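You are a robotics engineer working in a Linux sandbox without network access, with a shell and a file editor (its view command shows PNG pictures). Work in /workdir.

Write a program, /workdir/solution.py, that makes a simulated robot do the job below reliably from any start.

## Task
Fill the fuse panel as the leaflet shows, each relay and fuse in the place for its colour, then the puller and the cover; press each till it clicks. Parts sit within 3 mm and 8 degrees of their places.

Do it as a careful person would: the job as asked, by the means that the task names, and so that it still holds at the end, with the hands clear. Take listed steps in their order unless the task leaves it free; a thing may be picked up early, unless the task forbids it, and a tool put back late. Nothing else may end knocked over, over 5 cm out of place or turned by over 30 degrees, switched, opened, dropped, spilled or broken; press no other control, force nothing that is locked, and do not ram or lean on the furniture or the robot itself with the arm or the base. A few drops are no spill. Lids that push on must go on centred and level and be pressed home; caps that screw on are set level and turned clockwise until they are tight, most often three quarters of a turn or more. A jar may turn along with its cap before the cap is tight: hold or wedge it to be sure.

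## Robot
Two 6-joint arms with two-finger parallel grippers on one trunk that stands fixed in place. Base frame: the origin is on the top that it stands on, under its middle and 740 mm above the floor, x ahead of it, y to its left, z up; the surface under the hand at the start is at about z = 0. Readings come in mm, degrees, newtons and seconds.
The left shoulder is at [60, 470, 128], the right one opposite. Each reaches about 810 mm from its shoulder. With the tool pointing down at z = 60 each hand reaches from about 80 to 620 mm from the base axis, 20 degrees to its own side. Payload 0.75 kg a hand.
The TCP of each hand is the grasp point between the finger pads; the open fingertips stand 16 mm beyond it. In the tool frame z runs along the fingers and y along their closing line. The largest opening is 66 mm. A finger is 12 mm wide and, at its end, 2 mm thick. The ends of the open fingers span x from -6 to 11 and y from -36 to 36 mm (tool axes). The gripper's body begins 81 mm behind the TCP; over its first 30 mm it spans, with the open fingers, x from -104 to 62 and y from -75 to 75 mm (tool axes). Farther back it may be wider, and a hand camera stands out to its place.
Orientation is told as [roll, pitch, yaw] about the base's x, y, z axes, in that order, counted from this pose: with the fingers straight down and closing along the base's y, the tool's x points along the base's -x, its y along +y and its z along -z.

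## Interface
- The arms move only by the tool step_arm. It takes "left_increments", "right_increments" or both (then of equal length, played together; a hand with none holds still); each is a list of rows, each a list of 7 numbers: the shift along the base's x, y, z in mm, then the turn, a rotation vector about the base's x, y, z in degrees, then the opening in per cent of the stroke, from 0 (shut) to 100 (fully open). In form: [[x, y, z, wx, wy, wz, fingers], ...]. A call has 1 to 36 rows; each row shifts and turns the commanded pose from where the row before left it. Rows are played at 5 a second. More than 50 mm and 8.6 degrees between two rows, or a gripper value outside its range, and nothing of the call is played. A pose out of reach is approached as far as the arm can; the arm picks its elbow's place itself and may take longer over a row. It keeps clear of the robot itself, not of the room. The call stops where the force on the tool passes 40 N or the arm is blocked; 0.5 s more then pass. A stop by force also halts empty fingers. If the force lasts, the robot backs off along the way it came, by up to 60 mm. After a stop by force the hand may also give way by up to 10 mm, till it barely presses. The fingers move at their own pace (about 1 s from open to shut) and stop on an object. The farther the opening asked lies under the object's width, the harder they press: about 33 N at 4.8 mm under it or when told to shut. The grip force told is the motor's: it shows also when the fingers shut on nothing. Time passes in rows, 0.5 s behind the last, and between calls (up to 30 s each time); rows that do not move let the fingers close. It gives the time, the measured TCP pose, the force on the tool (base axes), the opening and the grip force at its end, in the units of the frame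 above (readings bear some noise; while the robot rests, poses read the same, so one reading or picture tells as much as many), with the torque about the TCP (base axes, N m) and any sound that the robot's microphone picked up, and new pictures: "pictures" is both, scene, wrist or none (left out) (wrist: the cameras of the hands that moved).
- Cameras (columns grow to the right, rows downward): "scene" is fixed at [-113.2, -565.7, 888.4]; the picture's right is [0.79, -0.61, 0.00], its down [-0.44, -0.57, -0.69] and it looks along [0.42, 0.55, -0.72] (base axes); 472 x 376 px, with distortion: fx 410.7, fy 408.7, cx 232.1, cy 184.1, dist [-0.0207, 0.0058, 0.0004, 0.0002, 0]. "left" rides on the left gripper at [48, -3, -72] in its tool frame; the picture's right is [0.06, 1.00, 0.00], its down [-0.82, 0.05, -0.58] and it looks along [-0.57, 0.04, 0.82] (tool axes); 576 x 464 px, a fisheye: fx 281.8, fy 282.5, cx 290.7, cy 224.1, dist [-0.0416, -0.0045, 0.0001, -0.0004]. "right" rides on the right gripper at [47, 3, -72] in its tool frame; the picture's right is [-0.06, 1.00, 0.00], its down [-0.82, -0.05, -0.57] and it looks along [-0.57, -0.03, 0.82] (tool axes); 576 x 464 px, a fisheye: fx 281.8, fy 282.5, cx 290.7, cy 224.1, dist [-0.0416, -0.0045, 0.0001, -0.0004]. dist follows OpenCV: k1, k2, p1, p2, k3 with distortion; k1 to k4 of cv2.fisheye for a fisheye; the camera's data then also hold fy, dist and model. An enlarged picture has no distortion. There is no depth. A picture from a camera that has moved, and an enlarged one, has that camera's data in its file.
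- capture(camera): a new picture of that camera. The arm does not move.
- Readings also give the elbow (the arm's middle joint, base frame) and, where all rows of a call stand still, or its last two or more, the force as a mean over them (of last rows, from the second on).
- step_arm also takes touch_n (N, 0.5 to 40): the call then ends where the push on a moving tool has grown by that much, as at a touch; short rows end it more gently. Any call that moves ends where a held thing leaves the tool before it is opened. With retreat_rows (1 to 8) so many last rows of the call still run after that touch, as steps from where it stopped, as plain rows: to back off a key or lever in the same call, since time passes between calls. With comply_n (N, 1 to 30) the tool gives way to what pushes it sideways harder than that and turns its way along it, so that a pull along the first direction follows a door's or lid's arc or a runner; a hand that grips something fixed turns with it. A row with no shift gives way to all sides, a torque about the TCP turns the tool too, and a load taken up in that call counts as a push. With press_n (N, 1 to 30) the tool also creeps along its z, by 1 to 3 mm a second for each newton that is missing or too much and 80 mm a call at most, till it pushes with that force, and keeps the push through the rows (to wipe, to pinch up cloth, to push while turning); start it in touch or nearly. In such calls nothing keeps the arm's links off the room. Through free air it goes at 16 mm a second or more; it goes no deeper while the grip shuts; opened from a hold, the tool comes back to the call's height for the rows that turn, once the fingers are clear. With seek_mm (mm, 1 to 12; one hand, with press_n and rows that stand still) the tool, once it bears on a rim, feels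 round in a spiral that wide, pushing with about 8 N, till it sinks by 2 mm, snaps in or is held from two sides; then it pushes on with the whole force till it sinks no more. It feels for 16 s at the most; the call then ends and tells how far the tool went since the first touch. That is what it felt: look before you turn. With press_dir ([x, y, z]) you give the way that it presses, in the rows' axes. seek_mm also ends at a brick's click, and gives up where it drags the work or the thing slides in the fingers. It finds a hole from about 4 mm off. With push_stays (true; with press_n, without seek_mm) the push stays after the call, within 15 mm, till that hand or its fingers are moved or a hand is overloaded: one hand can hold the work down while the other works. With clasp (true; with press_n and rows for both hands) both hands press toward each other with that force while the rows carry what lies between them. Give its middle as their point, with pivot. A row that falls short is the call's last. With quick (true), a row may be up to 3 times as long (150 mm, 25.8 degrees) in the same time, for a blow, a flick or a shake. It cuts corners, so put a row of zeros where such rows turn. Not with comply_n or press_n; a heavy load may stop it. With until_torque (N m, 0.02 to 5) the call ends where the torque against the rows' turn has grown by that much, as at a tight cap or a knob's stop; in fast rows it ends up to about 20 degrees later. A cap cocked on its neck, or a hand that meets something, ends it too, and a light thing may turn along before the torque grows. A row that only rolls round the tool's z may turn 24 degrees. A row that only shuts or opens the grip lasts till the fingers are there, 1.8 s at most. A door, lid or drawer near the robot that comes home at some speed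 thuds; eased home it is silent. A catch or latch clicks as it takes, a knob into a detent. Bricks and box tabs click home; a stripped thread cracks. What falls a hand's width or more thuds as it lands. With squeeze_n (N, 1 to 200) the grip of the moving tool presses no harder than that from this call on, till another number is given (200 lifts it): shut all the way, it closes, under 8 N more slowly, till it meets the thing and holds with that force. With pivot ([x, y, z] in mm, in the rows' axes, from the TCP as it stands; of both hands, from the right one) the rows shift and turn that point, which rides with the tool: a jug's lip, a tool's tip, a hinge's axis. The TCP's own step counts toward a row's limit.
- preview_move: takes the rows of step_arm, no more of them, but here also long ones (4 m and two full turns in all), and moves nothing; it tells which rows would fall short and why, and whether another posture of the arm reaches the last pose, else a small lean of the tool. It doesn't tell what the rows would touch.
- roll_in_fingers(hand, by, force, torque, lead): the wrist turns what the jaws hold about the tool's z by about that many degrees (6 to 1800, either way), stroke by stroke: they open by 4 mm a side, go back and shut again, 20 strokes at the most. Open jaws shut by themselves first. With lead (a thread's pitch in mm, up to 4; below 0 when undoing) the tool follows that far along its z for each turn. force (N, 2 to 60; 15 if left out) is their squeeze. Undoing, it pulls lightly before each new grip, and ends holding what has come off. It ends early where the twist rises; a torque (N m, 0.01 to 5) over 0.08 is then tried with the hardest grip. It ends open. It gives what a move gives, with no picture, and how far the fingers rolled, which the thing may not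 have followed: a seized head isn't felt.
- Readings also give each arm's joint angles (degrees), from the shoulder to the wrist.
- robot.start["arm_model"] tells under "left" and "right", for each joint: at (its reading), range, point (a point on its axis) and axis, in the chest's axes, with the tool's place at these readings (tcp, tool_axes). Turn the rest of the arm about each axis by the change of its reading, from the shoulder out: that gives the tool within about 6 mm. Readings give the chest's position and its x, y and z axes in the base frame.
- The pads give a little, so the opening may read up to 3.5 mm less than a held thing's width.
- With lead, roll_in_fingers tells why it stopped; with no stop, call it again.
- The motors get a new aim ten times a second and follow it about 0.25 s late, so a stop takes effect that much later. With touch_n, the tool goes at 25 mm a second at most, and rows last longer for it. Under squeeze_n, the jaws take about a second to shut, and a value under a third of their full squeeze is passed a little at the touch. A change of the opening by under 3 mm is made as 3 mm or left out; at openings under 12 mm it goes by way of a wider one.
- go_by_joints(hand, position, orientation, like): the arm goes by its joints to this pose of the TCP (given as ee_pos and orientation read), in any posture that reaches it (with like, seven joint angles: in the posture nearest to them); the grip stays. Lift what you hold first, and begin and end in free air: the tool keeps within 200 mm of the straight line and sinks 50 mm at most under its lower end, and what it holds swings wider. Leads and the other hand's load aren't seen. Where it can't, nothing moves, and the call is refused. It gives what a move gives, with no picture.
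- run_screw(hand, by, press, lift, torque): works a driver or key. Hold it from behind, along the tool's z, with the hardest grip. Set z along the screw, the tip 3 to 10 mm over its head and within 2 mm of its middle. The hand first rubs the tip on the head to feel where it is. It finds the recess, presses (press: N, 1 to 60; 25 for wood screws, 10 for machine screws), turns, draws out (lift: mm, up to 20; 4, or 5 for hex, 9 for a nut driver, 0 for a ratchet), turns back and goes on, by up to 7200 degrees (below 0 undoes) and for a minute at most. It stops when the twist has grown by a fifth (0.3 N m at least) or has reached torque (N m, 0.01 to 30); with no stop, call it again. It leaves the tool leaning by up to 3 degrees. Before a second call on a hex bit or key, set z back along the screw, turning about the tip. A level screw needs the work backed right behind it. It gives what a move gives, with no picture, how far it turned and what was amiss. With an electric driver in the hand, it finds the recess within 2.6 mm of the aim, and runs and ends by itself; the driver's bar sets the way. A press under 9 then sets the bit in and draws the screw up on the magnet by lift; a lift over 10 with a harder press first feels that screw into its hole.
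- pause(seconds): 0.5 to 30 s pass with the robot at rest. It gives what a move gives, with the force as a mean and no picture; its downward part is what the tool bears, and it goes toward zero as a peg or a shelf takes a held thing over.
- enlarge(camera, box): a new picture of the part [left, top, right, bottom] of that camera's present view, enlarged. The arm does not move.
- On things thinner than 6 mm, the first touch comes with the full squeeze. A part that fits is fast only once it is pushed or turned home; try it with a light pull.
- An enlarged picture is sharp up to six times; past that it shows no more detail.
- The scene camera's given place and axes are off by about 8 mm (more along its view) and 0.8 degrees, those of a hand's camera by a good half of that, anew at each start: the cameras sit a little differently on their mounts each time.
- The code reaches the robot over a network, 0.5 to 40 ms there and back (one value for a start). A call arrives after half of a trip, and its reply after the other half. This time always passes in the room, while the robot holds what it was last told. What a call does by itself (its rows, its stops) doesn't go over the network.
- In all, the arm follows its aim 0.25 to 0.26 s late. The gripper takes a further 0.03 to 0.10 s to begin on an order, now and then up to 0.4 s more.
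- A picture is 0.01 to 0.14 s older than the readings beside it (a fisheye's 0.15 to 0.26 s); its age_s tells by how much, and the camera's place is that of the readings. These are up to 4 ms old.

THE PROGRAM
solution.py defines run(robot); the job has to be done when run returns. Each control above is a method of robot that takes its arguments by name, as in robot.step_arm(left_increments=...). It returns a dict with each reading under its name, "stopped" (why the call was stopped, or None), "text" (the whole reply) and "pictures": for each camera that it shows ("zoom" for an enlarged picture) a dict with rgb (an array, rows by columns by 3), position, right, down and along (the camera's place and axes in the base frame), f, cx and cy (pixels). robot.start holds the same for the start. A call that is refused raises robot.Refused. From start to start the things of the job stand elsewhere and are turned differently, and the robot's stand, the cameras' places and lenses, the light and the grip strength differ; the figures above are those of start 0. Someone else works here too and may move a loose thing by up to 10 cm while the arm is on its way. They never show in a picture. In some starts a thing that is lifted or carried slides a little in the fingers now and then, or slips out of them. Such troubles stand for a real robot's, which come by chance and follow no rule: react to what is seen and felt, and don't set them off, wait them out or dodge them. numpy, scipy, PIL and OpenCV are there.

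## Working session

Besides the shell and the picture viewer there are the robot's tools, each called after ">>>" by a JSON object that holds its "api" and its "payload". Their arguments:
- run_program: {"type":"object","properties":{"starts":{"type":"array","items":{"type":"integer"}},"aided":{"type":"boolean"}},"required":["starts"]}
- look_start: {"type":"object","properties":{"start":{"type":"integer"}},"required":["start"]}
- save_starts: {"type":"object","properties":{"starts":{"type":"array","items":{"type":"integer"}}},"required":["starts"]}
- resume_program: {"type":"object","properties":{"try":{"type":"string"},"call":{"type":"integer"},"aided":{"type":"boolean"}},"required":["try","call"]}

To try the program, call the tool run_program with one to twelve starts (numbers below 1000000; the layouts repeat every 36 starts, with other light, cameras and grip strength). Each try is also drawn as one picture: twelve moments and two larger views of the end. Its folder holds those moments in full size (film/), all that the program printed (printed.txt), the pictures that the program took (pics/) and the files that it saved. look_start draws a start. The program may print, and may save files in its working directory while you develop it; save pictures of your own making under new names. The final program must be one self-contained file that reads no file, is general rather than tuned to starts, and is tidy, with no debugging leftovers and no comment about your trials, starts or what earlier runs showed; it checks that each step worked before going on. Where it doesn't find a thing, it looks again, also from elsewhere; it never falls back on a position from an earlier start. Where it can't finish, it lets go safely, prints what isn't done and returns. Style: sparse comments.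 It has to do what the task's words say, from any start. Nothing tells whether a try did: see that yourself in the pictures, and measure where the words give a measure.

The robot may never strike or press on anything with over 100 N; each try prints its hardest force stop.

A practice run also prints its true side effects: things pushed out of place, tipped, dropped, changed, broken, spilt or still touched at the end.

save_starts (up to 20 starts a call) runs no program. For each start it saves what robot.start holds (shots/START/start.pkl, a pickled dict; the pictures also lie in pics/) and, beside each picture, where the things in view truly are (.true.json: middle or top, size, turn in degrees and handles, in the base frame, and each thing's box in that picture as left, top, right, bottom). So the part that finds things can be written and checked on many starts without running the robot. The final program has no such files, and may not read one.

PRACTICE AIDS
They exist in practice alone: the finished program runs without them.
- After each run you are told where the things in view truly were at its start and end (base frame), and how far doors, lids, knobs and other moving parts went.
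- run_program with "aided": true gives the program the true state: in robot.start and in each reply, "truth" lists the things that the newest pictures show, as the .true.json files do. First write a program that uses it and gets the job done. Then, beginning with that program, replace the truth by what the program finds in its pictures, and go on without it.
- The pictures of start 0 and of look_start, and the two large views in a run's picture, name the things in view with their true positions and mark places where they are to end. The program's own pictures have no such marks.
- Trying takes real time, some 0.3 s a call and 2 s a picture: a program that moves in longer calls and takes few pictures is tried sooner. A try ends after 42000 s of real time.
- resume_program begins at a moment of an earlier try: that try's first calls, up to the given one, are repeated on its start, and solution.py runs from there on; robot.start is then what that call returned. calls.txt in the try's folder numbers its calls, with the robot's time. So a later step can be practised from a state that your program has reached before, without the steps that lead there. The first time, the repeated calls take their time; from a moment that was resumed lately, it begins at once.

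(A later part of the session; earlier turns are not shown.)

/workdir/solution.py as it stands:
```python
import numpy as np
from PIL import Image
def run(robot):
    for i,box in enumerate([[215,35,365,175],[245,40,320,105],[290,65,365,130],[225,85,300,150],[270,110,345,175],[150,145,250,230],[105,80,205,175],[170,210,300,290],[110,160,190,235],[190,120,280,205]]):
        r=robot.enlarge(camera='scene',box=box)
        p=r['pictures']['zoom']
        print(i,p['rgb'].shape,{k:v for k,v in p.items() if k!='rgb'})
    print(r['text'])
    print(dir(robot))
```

View /workdir/v/a.png

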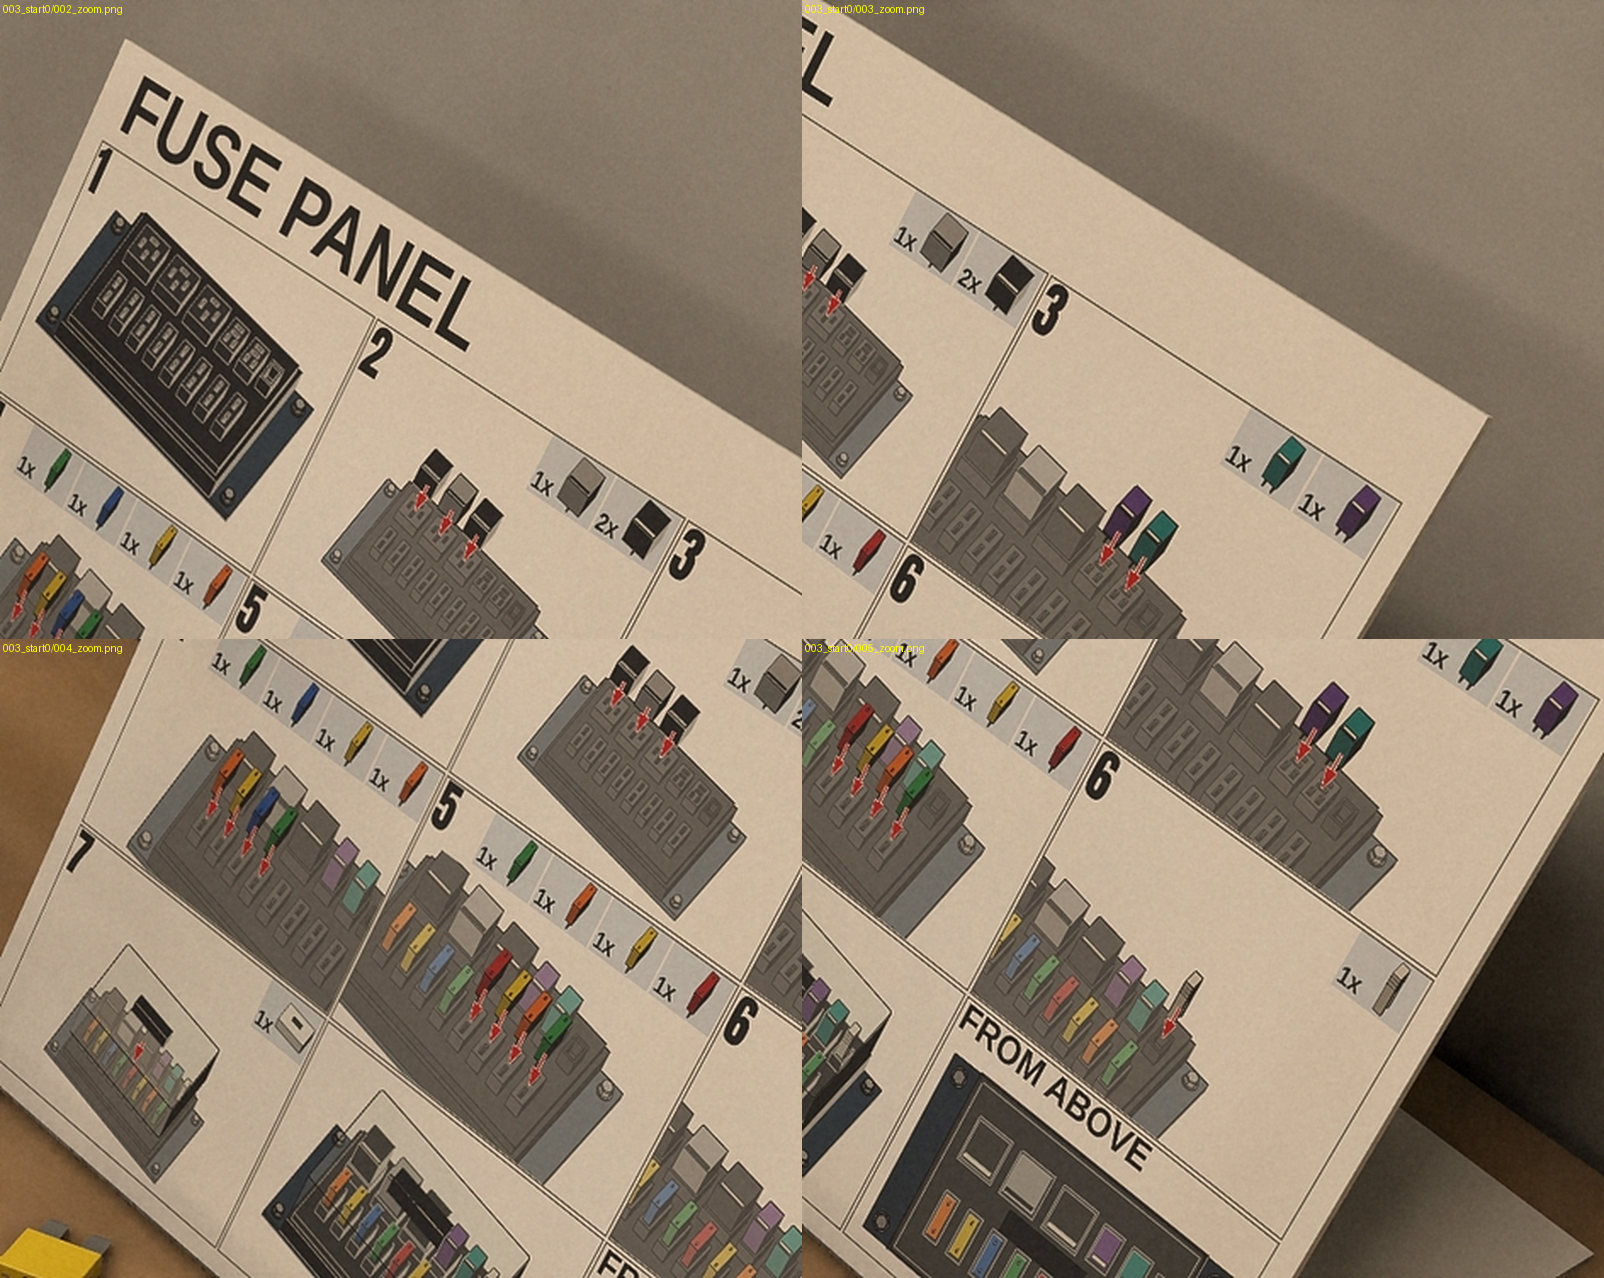

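View /workdir/v/b.png

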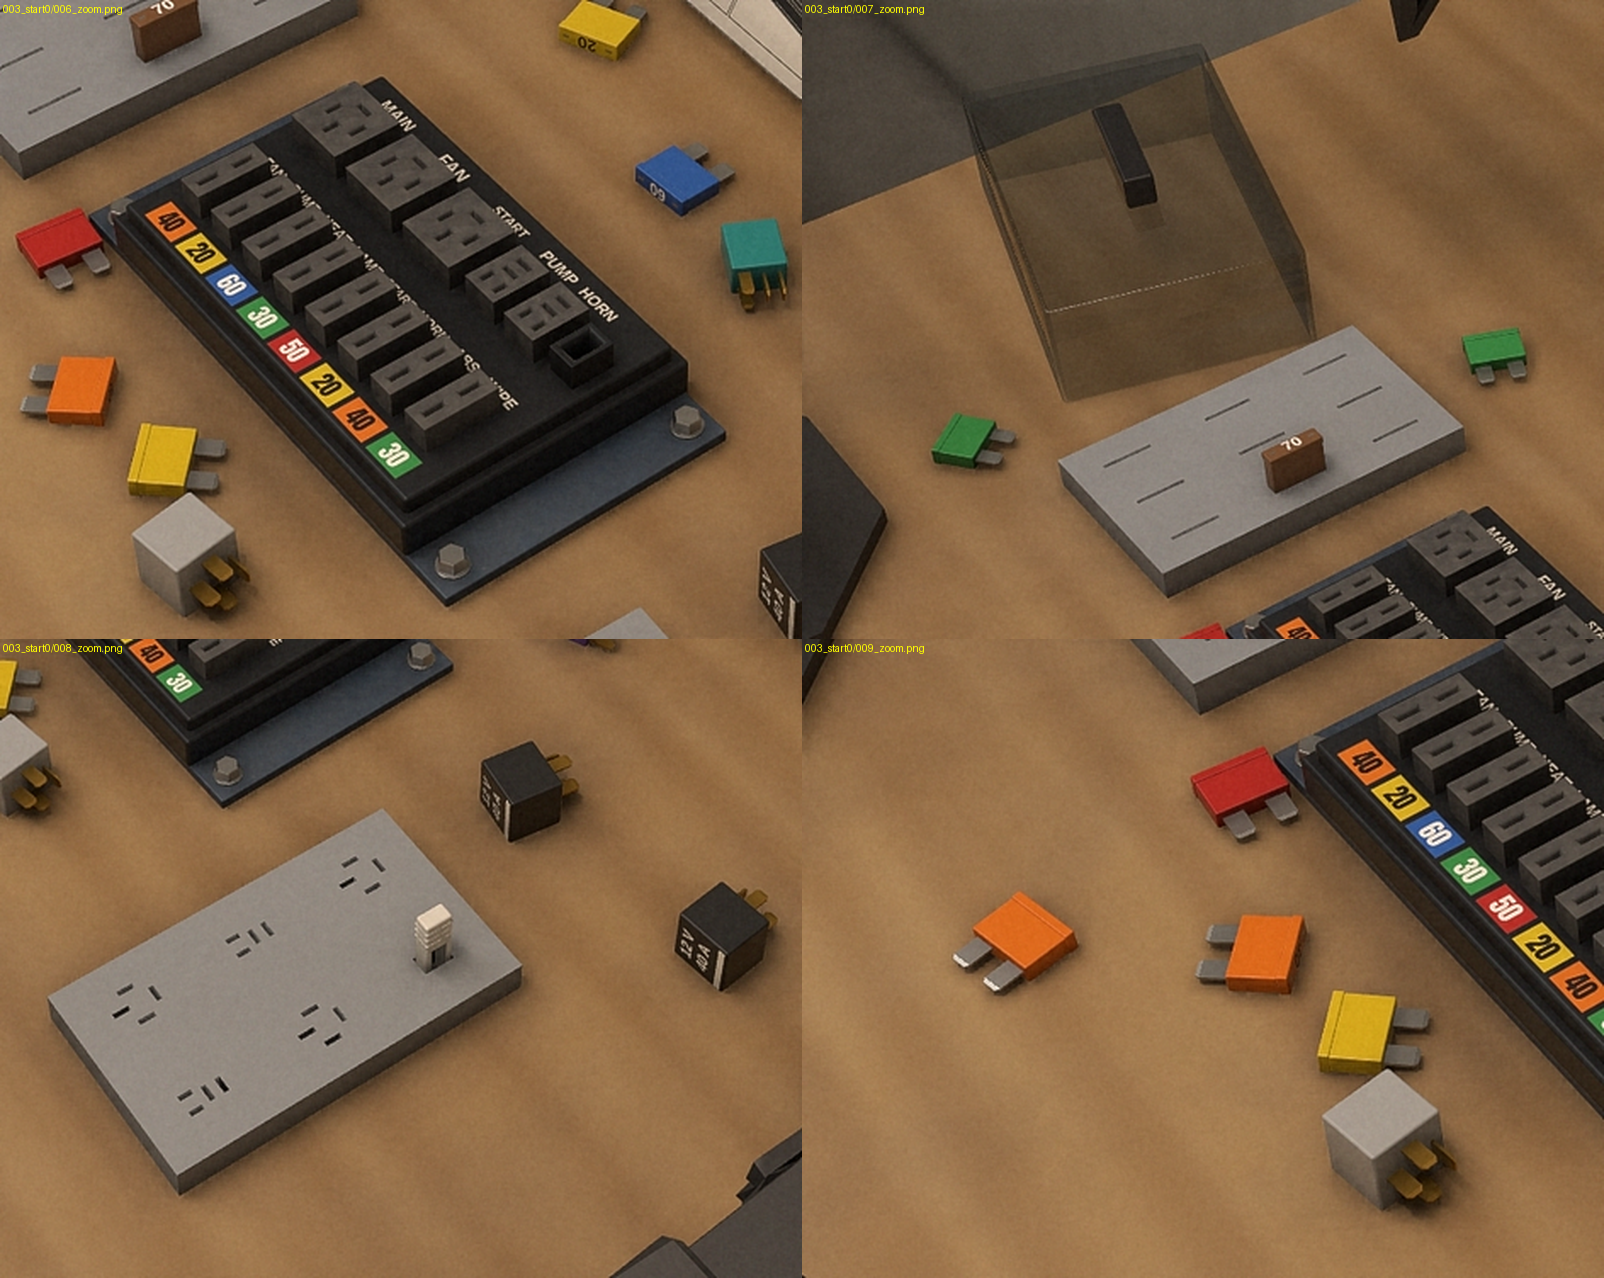

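View /workdir/v/c.png

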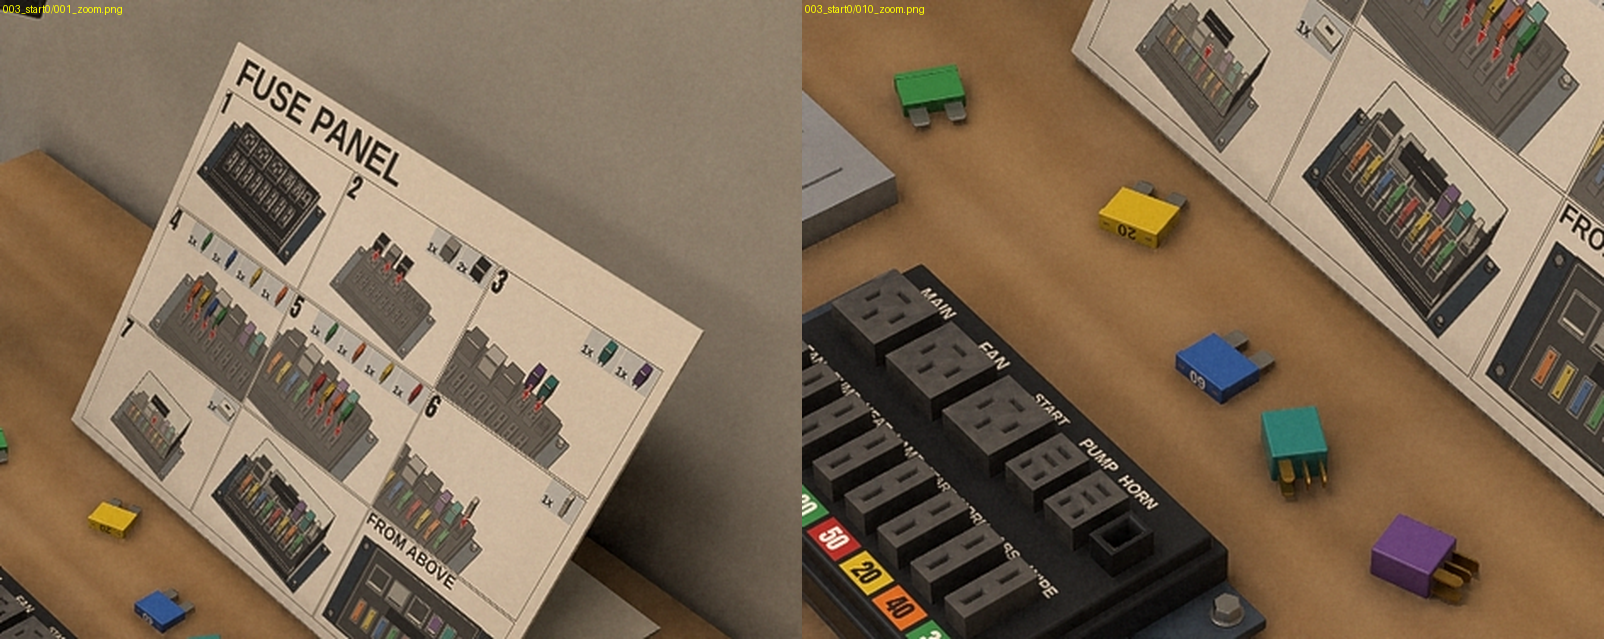

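```bash
cd /workdir; cat > tools/startsmont.py <<'EOF'
import pickle,sys
from PIL import Image, ImageDraw
ids=[int(a) for a in sys.argv[2:]]
M=Image.new('RGB',(472*4,376*((len(ids)+3)//4)))
for k,s in enumerate(ids):
    d=pickle.load(open(f'shots/{s}/start.pkl','rb'))
    im=Image.fromarray(d['pictures']['scene']['rgb']); ImageDraw.Draw(im).text((3,3),str(s),fill=(255,255,0))
    M.paste(im,((k%4)*472,(k//4)*376))
M.save(sys.argv[1])
EOF
python3 tools/startsmont.py v/a.png 0 1 2 3 4 5 6 7 8 9 10 11;  python3 tools/startsmont.py v/b.png 12 13 14 15 16 17 18 19
python3 - <<'EOF'
import json,pickle,glob
for s in range(20):
    T={}
    for c in ['scene','left','right']:
        for t in json.load(open(f'/workdir/shots/{s}/pics/000_{c}.true.json'))['things']:
            T[(t['name'],tuple(t['centre']))]=t
    d=pickle.load(open(f'/workdir/shots/{s}/start.pkl','rb'))
    print(s,len(T),d['pictures']['scene']['position'],d['left_ee_pos'],d['right_ee_pos'],d['arm_model']['left']['point'][1],d['chest position'])
    print('   ',' | '.join(f"{t['name'][:6]} {int(t['centre'][0])},{int(t['centre'][1])},{int(t['centre'][2])} y{int(t['yaw'])} t{t.get('tilt')}" for t in T.values() if s<4 or t['name'][:4] not in ('maxi','cube','slim')))
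EOF
```

```text
0 16 [-113.2 -565.7  888.4] [425.7, 372.5, 225.5] [394.8, -470.1, 202.2] [60.0, 470.0, 0.0] [0.1, -0.0, 128.0]
    cube r 358,-73,14 y-9 t90 | cube r 184,73,14 y-81 t90 | cube r 375,-182,14 y4 t90 | slim r 447,-7,8 y-70 t90 | slim r 444,69,8 y-119 t90 | maxi f 194,184,4 y137 t88 | maxi f 208,126,4 y-42 t88 | maxi f 458,130,4 y3 t88 | maxi f 220,449,4 y-51 t88 | maxi f 232,249,4 y-95 t88 | maxi f 489,226,4 y23 t88 | maxi f 131,237,4 y-169 t88 | maxi f 459,345,4 y-113 t88 | fuse p 266,-118,25 y-93 t0 | panel  361,532,38 y74 t0 | spare  325,318,21 y-90 t0
1 16 [-195.7 -547.5 1255.9] [312.3, 279.2, 285.7] [344.7, -66.9, 223.5] [60.0, 470.0, 0.0] [-0.1, 0.0, 128.0]
    cube r 145,16,14 y170 t90 | cube r 477,-198,14 y157 t90 | cube r 473,138,14 y45 t90 | slim r 455,-277,8 y27 t90 | slim r 226,158,8 y-117 t90 | maxi f 198,23,4 y-167 t88 | maxi f 170,339,4 y-22 t88 | maxi f 466,-111,4 y-60 t88 | maxi f 450,49,4 y-119 t88 | maxi f 121,115,4 y-133 t88 | maxi f 449,229,4 y-94 t88 | maxi f 77,74,4 y-15 t88 | maxi f 272,184,4 y-179 t88 | fuse p 388,-199,25 y-90 t0 | panel  366,440,38 y138 t0 | relay  332,-174,8 y-90 t0
2 16 [-569.2 -754.2 1433.6] [323.8, 266.2, 292.4] [285.9, -22.2, 223.2] [60.0, 470.0, 0.0] [0.0, -0.1, 127.9]
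    cube r 455,125,14 y84 t90 | cube r 117,-114,14 y-141 t90 | cube r 139,-178,14 y-139 t90 | slim r 153,-3,8 y-163 t90 | slim r 470,-264,8 y170 t90 | maxi f 383,350,4 y-69 t88 | maxi f 429,-21,4 y-102 t88 | maxi f 456,207,4 y56 t88 | maxi f 430,46,4 y-151 t88 | maxi f 180,320,4 y100 t88 | maxi f 331,348,4 y9 t88 | maxi f 153,46,4 y-11 t88 | maxi f 485,289,4 y26 t88 | fuse p 381,-206,25 y-90 t0 | panel  327,481,38 y-179 t0 | relay  325,-180,8 y-90 t0
3 16 [  -1.9 1036.5  979.9] [321.4, 147.0, 247.8] [279.1, -69.6, 275.6] [60.0, 470.0, 0.0] [0.0, 0.0, 128.1]
    cube r 449,-41,14 y119 t90 | cube r 227,-291,14 y13 t90 | cube r 348,-171,14 y-49 t90 | slim r 472,-140,8 y40 t90 | slim r 461,24,8 y155 t90 | maxi f 228,148,4 y-93 t88 | maxi f 456,138,4 y-61 t88 | maxi f 269,350,4 y-145 t88 | maxi f 212,-33,4 y155 t88 | maxi f 204,24,4 y-159 t88 | maxi f 134,64,4 y36 t88 | maxi f 56,118,4 y-169 t88 | maxi f 478,236,4 y91 t88 | fuse p 243,-202,25 y-108 t0 | panel  310,465,38 y-3 t0 | spare  325,218,21 y-90 t0
4 16 [  36.9   90.9 1114. ] [348.6, 51.2, 222.8] [319.2, -270.1, 286.6] [60.0, 470.0, 0.0] [0.1, 0.0, 127.9]
    fuse p 386,-238,25 y-84 t0 | panel  471,438,38 y-86 t0 | spare  325,218,21 y-90 t0
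5 16 [  60.  -445.1  921.1] [318.3, 153.3, 224.5] [339.4, -92.0, 223.4] [60.0, 470.0, 0.0] [0.1, -0.1, 128.0]
    fuse p 434,-247,25 y-91 t0 | panel  384,448,38 y-141 t0 | spare  325,218,21 y-90 t0
6 16 [-149.  -599.4  852.7] [309.5, 283.1, 316.8] [394.9, -469.7, 202.1] [60.0, 470.0, 0.0] [-0.1, -0.0, 127.9]
    fuse p 366,-149,25 y-78 t0 | panel  388,494,38 y54 t0 | filter 365,-350,47 y-90 t0
7 16 [-88.8 617.8 938.7] [378.7, 324.9, 271.8] [349.5, -34.9, 223.0] [60.0, 470.0, 0.0] [0.0, -0.1, 128.0]
    fuse p 376,-157,25 y-87 t0 | panel  356,486,38 y-94 t0 | relay  318,-134,8 y-87 t0
8 16 [-82.1 623.  936.6] [389.5, 382.1, 283.8] [347.9, -46.6, 223.1] [60.0, 470.0, 0.0] [0.0, 0.0, 128.0]
    fuse p 375,-203,25 y-88 t0 | panel  349,419,38 y-93 t0 | relay  318,-180,8 y-88 t0
9 16 [  8.4 904.6 726.2] [335.3, 110.3, 223.9] [320.7, -145.5, 224.9] [60.0, 470.0, 0.0] [-0.0, 0.1, 128.0]
    fuse p 352,-203,25 y-94 t0 | panel  315,441,38 y-139 t0 | relay  298,-173,8 y-94 t0
10 16 [  52.7  212.3 1048.2] [315.3, 159.3, 264.2] [323.1, -142.2, 275.1] [60.0, 470.0, 0.0] [0.1, 0.2, 128.0]
    fuse p 275,-308,25 y-112 t0 | panel  363,425,38 y179 t0 | spare  325,168,21 y-90 t0
11 16 [-529.8  798.2  991.6] [308.4, 173.8, 250.0] [323.2, -141.9, 248.4] [60.0, 470.0, 0.0] [-0.0, 0.0, 127.9]
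    fuse p 326,-192,25 y-86 t0 | panel  366,430,38 y-158 t0 | spare  325,218,21 y-90 t0
12 16 [-110.3 1125.7  790.4] [295.0, 196.5, 306.3] [328.1, -127.4, 224.4] [60.0, 470.0, 0.0] [0.1, 0.1, 128.0]
    fuse p 317,-264,25 y-75 t0 | panel  256,390,38 y-113 t0 | relay  256,-253,8 y-75 t0
13 16 [-108.2  567.3  854.6] [348.6, 230.0, 225.6] [335.8, -105.3, 245.1] [60.0, 470.0, 0.0] [0.1, 0.0, 127.9]
    fuse p 431,-225,25 y-84 t0 | panel  417,414,38 y-176 t0 | spare  325,168,21 y-90 t0
14 16 [-140.    17.4 1405.9] [363.9, 205.6, 224.8] [340.7, -86.1, 224.1] [60.0, 470.0, 0.0] [0.1, -0.1, 128.0]
    fuse p 381,-206,25 y-90 t0 | panel  424,436,38 y132 t0 | spare  325,218,21 y-90 t0
15 16 [-164.2 -288.   887.3] [303.6, 181.7, 275.3] [337.8, -97.6, 223.8] [60.0, 470.0, 0.0] [0.2, 0.0, 128.1]
    fuse p 381,-256,25 y-90 t0 | panel  391,390,38 y174 t0 | spare  325,168,21 y-90 t0
16 16 [-31.3 905.  693.1] [288.0, 393.5, 334.0] [395.0, -469.7, 202.4] [60.0, 470.0, 0.0] [-0.1, 0.0, 128.0]
    fuse p 375,-162,25 y-97 t0 | panel  469,555,38 y2 t0 | filter 365,-300,47 y-90 t0
17 16 [  11.   199.3 1029.4] [441.6, 367.1, 225.0] [287.0, -0.6, 222.8] [60.0, 470.0, 0.0] [-0.1, 0.1, 128.1]
    fuse p 386,-111,25 y-90 t0 | panel  316,543,38 y-9 t0 | relay  330,-85,8 y-90 t0
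18 16 [ 33.  631.3 892.2] [366.5, 322.5, 225.9] [395.2, -470.5, 202.4] [60.0, 470.0, 0.0] [-0.1, 0.0, 128.0]
    fuse p 312,-309,25 y-111 t0 | panel  293,338,38 y0 t0 | filter 315,-450,47 y-90 t0
19 16 [-328.7 -669.8  735.8] [302.1, 332.4, 355.6] [394.7, -470.3, 202.7] [60.0, 470.0, 0.0] [-0.1, -0.0, 127.9]
    fuse p 344,-178,25 y-97 t0 | panel  321,495,38 y-102 t0 | filter 315,-350,47 y-90 t0
```

View /workdir/v/a.png

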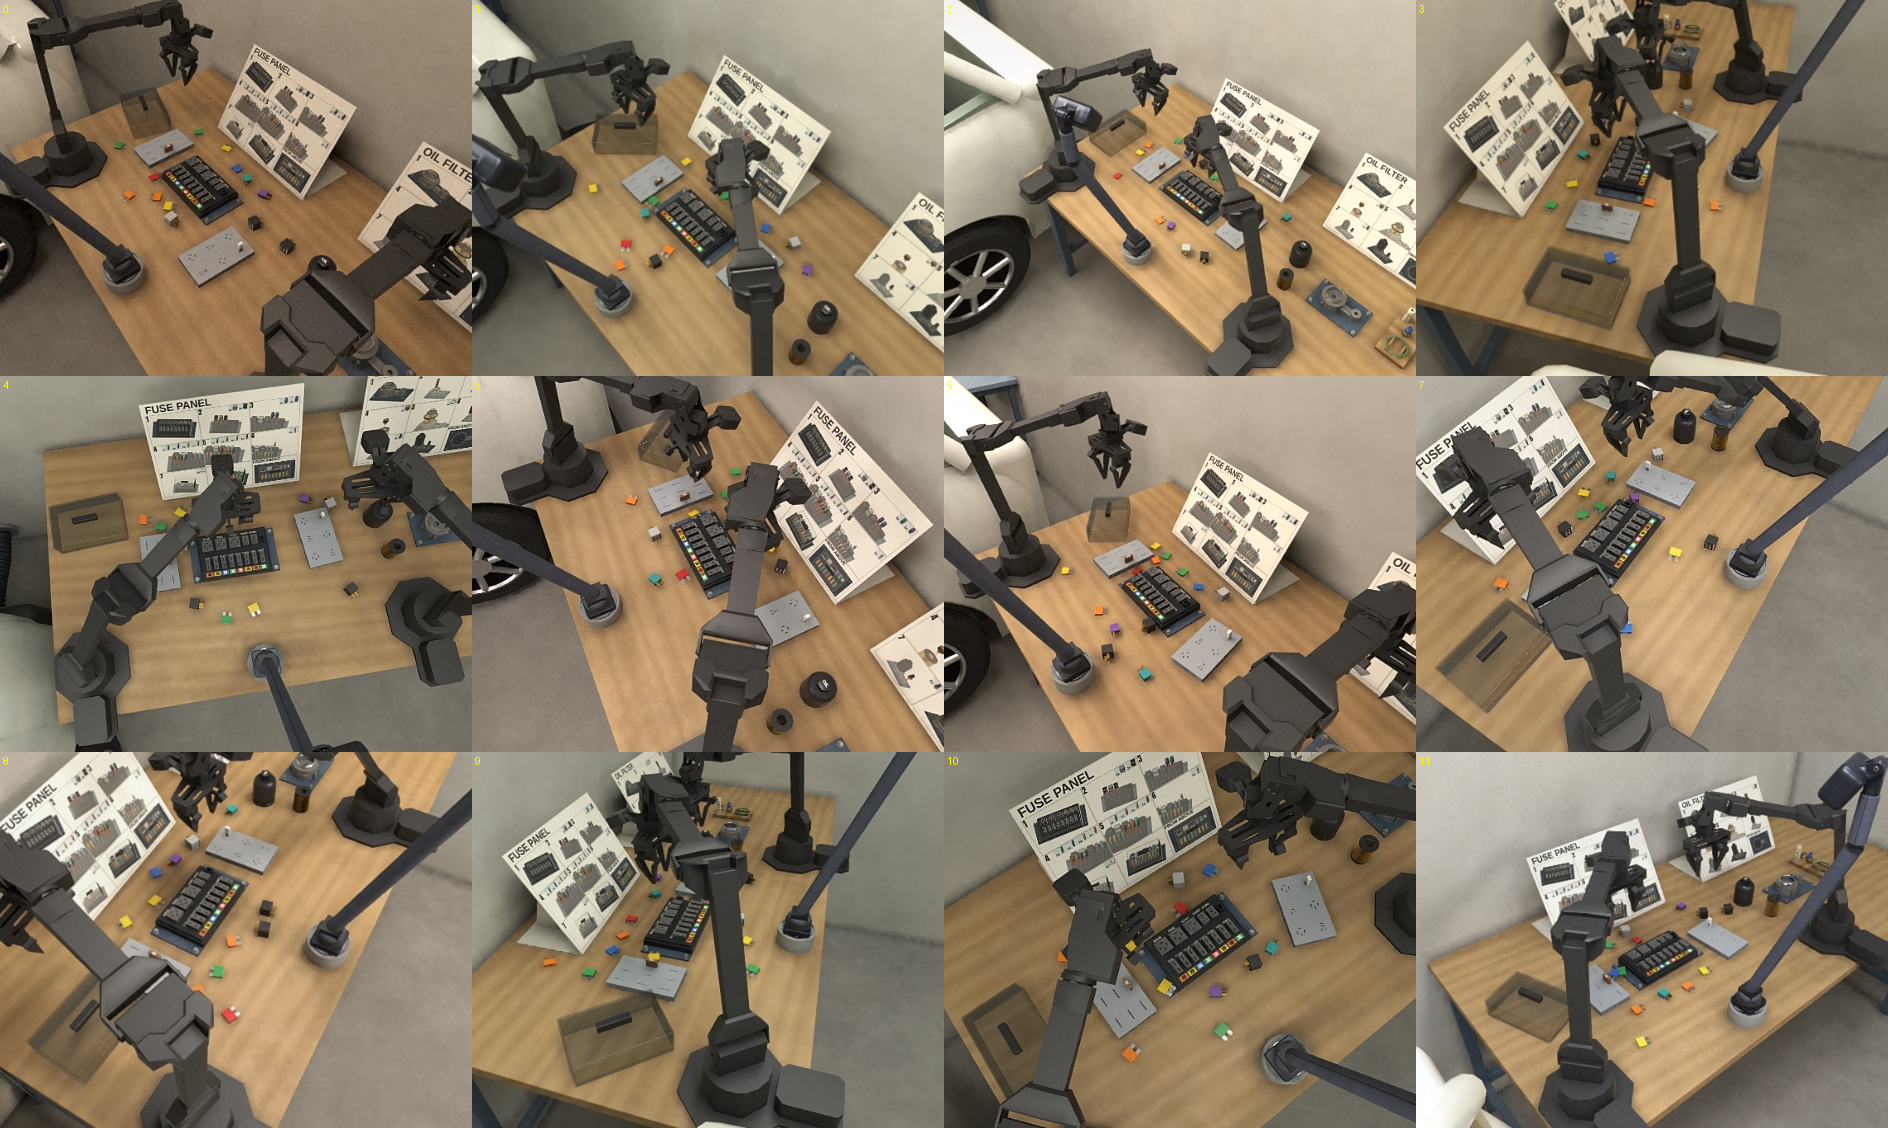

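```bash
cd /workdir; mkdir -p src exp; cat > exp/base.py <<'EOF'
import os, sys, time, pickle
import numpy as np, cv2
from scipy.spatial.transform import Rotation as Rot
R0=np.diag([-1.,1,-1])
def ori2R(o): return Rot.from_euler('xyz',o,degrees=True).as_matrix()@R0
def R2ori(R): return Rot.from_matrix(R@R0).as_euler('xyz',degrees=True)
class X:
    def __init__(s,robot):
        s.r=robot; s.last=robot.start; s.log=[]
        s.cmd={h:[np.array(robot.start[h+'_ee_pos'],float),ori2R(robot.start[h+'_orientation']),100.] for h in('left','right')}
    def rows(s,h,p,R,g=None,step=40,astep=7,hold=0):
        p0,Rc,g0=s.cmd[h]; g=g0 if g is None else g
        d=np.array(p,float)-p0; w=Rot.from_matrix(R@Rc.T).as_rotvec(degrees=True)
        n=int(max(1,np.ceil(np.linalg.norm(d)/step),np.ceil(np.linalg.norm(w)/astep)))
        s.cmd[h]=[np.array(p,float),R,g]
        return [[*map(float,d/n),*map(float,w/n),g]]*n+[[0,0,0,0,0,0,g]]*hold
    def go(s,h,p,o,g=None,step=40,astep=7,hold=0,quiet=False,**kw):
        R=ori2R(o) if np.shape(o)==(3,) else o
        r=s.r.step_arm(**{h+'_increments':s.rows(h,p,R,g,step,astep,hold)},**kw); s.last=r
        if not quiet: s.show(h)
        s.keep(r); return r
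    def show(s,h):
        r=s.last
        e=np.array(r[h+'_ee_pos'])-s.cmd[h][0]; w=Rot.from_matrix(ori2R(r[h+'_orientation'])@s.cmd[h][1].T).as_rotvec(degrees=True)
        print(h,'t',r['clock'],'cmd',np.round(s.cmd[h][0],1),'err',np.round(e,1),np.round(w,1),'F',r[h+'_force'],'q',r[h+'_joint angles'],'op',r[h+'_opening'],r['stopped'] or '')
    def keep(s,r,tag=None):
        s.log.append(dict(r,tag=tag,cmd={h:list(c) for h,c in s.cmd.items()})); return r
    def save(s,name='log.pkl'):
        pickle.dump(dict(start=s.r.start,log=s.log),open(name,'wb'))
EOF
cat exp/base.py - > solution.py <<'EOF'
def run(robot):
    print(os.getcwd(),sys.version,os.cpu_count(),os.path.exists('/workdir/exp/base.py'))
    x=X(robot)
    r=x.go('left',[300,200,150],[0,0,0],pictures='wrist'); print(r['text'])
    x.go('left',[300,200,150],[0,0,0]); x.go('left',[300,200,150],[0,0,0],hold=5)
    for ax in range(3):
        p=np.array([300,200,150.])
        for d in [1]*8+[-1]*12+[1]*4:
            p[ax]+=d; x.go('left',p,[0,0,0])
    for p,o in [([330,130,130],[0,30,0]),([300,130,100],[0,15,0]),([330,170,90],[0,30,-90]),([330,100,90],[0,15,-90]),([330,130,90],[0,20,-45]),([330,130,90],[0,20,60])]:
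        r=x.go('left',p,o,hold=3,pictures='wrist')
        for b in [[130,0,450,256],[190,60,390,220]]:
            x.keep(robot.enlarge(camera='left',box=b))
    x.save()
EOF
```

```text
(no output)
```

>>> {"api": "run_program", "payload": {"starts": [0]}}

```text
start 0: the program ran to its end; ended at 75 s after 93 calls; force stops 0; side effects: none; picture: runs/004_start0/film.png
truly, at the start (base frame, mm): cube relay middle [358.0, -73.0, 14.0], turned -9.0 degrees; cube relay middle [184.0, 73.0, 14.0], turned -81.0 degrees; cube relay middle [375.0, -182.0, 14.0], turned 4.0 degrees; slim relay middle [447.0, -7.0, 8.0], turned -70.0 degrees; slim relay middle [444.0, 69.0, 8.0], turned -119.0 degrees; maxi fuse middle [194.0, 184.0, 4.0], turned 137.0 degrees; maxi fuse middle [208.0, 126.0, 4.0], turned -42.0 degrees; maxi fuse middle [458.0, 130.0, 4.0], turned 3.0 degrees; maxi fuse middle [220.0, 449.0, 4.0], turned -51.0 degrees; maxi fuse middle [232.0, 249.0, 4.0], turned -95.0 degrees; maxi fuse middle [489.0, 226.0, 4.0], turned 23.0 degrees; maxi fuse middle [131.0, 237.0, 4.0], turned -169.0 degrees; maxi fuse middle [459.0, 345.0, 4.0], turned -113.0 degrees; fuse puller middle [266.0, -118.0, 25.0], turned -93.0 degrees; panel cover middle [361.0, 532.0, 38.0], turned 74.0 degrees; spare fuse middle [325.0, 318.0, 21.0], turned -90.0 degrees
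truly, at the end (base frame, mm): cube relay middle [358.0, -73.0, 14.0], turned -9.0 degrees; cube relay middle [184.0, 73.0, 14.0], turned -81.0 degrees; cube relay middle [375.0, -182.0, 14.0], turned 4.0 degrees; slim relay middle [447.0, -7.0, 8.0], turned -70.0 degrees; slim relay middle [444.0, 69.0, 8.0], turned -119.0 degrees; maxi fuse middle [194.0, 184.0, 4.0], turned 137.0 degrees; maxi fuse middle [208.0, 126.0, 4.0], turned -42.0 degrees; maxi fuse middle [458.0, 130.0, 4.0], turned 3.0 degrees; maxi fuse middle [220.0, 449.0, 4.0], turned -51.0 degrees; maxi fuse middle [232.0, 249.0, 4.0], turned -95.0 degrees; maxi fuse middle [489.0, 226.0, 4.0], turned 23.0 degrees; maxi fuse middle [131.0, 237.0, 4.0], turned -169.0 degrees; maxi fuse middle [459.0, 345.0, 4.0], turned -113.0 degrees; fuse puller middle [266.0, -118.0, 25.0], turned -93.0 degrees; panel cover middle [361.0, 532.0, 38.0], turned 74.0 degrees; spare fuse middle [325.0, 318.0, 21.0], turned -90.0 degrees
.4, 1.4] q [48.8, 2.2, 0.0, 101.7, -0.6, 76.3, 48.8] op 66.0 
left t 50.5 cmd [300. 200. 152.] err [-0.2 -0.9  1.3] [ 0.5 -0.4 -0.1] F [1.9, -2.6, 1.0] q [48.8, 2.2, 0.0, 101.8, -0.6, 76.1, 48.8] op 66.0 
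left t 51.2 cmd [300. 200. 151.] err [-0.4 -0.8  1.5] [ 0.4 -0.5 -0.1] F [1.6, -3.5, 2.2] q [48.8, 2.2, 0.0, 102.0, -0.6, 75.9, 48.8] op 66.0 
left t 52.0 cmd [300. 200. 150.] err [-0.6 -0.6  1.7] [ 0.4 -0.5 -0.1] F [2.4, -2.2, 1.8] q [48.8, 2.2, 0.0, 102.1, -0.6, 75.8, 48.8] op 66.0 
left t 52.7 cmd [300. 200. 149.] err [-0.5 -0.5  1.9] [ 0.5 -0.5 -0.1] F [1.5, -3.5, 1.8] q [48.8, 2.2, 0.0, 102.3, -0.6, 75.6, 48.8] op 66.0 
left t 53.5 cmd [300. 200. 148.] err [-0.6 -0.4  2.3] [ 0.4 -0.5 -0.1] F [0.5, -2.5, 0.8] q [48.8, 2.1, 0.0, 102.4, -0.6, 75.4, 48.8] op 66.0 
left t 54.2 cmd [300. 200. 147.] err [-0.6 -0.2  2.1] [ 0.4 -0.5 -0.1] F [2.0, -1.9, 1.4] q [48.8, 2.2, 0.0, 102.7, -0.6, 75.1, 48.8] op 66.0 
left t 55.0 cmd [300. 200. 146.] err [-0.6 -0.2  3. ] [ 0.4 -0.5 -0.1] F [0.0, -0.1, 1.1] q [48.8, 2.2, 0.0, 102.7, -0.6, 75.1, 48.8] op 66.0 
left t 55.7 cmd [300. 200. 147.] err [-0.7 -0.2  1.9] [ 0.4 -0.5 -0.1] F [-0.6, -0.4, 1.5] q [48.8, 2.2, 0.0, 102.7, -0.6, 75.1, 48.8] op 66.0 
left t 56.5 cmd [300. 200. 148.] err [-0.7 -0.1  0.9] [ 0.4 -0.5 -0.1] F [-0.5, -0.2, 0.1] q [48.8, 2.2, 0.0, 102.7, -0.6, 75.1, 48.8] op 66.0 
left t 57.2 cmd [300. 200. 149.] err [-1.5  0.3 -0.1] [ 0.5 -0.4 -0.1] F [-0.9, 0.6, -1.0] q [48.8, 2.2, 0.0, 102.7, -0.6, 75.3, 48.8] op 66.0 
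left t 58.0 cmd [300. 200. 150.] err [-1.9  0.8 -1.1] [ 0.7 -0.3 -0.1] F [-1.3, 2.1, -2.1] q [48.8, 2.2, 0.0, 102.7, -0.6, 75.5, 48.8] op 66.0 
left t 60.1 cmd [330. 130. 130.] err [-2.5  1.5 -0.9] [ 0.7 -0.7 -0.3] F [-6.6, 5.9, -0.9] q [43.0, 30.7, 0.0, 69.3, 19.4, 102.1, 43.3] op 66.0 
left t 62.0 cmd [300. 130. 100.] err [ 1.4  0.  -4.9] [ 0.8  0.  -0.1] F [6.0, -6.1, 0.3] q [49.5, 21.8, 0.0, 86.9, 10.9, 81.9, 46.9] op 66.0 
left t 65.8 cmd [330. 170.  90.] err [ 0.2  1.3 -3.9] [-0.   0.9  0.6] F [4.1, -5.9, -0.6] q [55.5, 29.8, 0.0, 79.6, -15.7, 96.4, -32.3] op 66.0 
left t 67.7 cmd [330. 100.  90.] err [-0.3  5.6 -1.2] [0.  1.  0.2] F [-4.6, 7.9, -0.5] q [56.7, 31.2, 0.0, 72.7, -7.3, 89.3, -32.4] op 66.0 
left t 70.3 cmd [330. 130.  90.] err [-1.   0.4 -2.1] [-0.1  0.1 -0.7] F [2.3, -3.5, 0.5] q [50.7, 32.3, 0.0, 72.0, 1.9, 95.6, 4.8] op 66.0 
left t 74.8 cmd [330. 130.  90.] err [-0.9  1.4 -5.8] [ 2.1  0.3 -0.4] F [6.4, -5.4, -0.8] q [43.2, 17.1, 0.0, 97.3, 20.3, 64.2, 94.4] op 66.0
```

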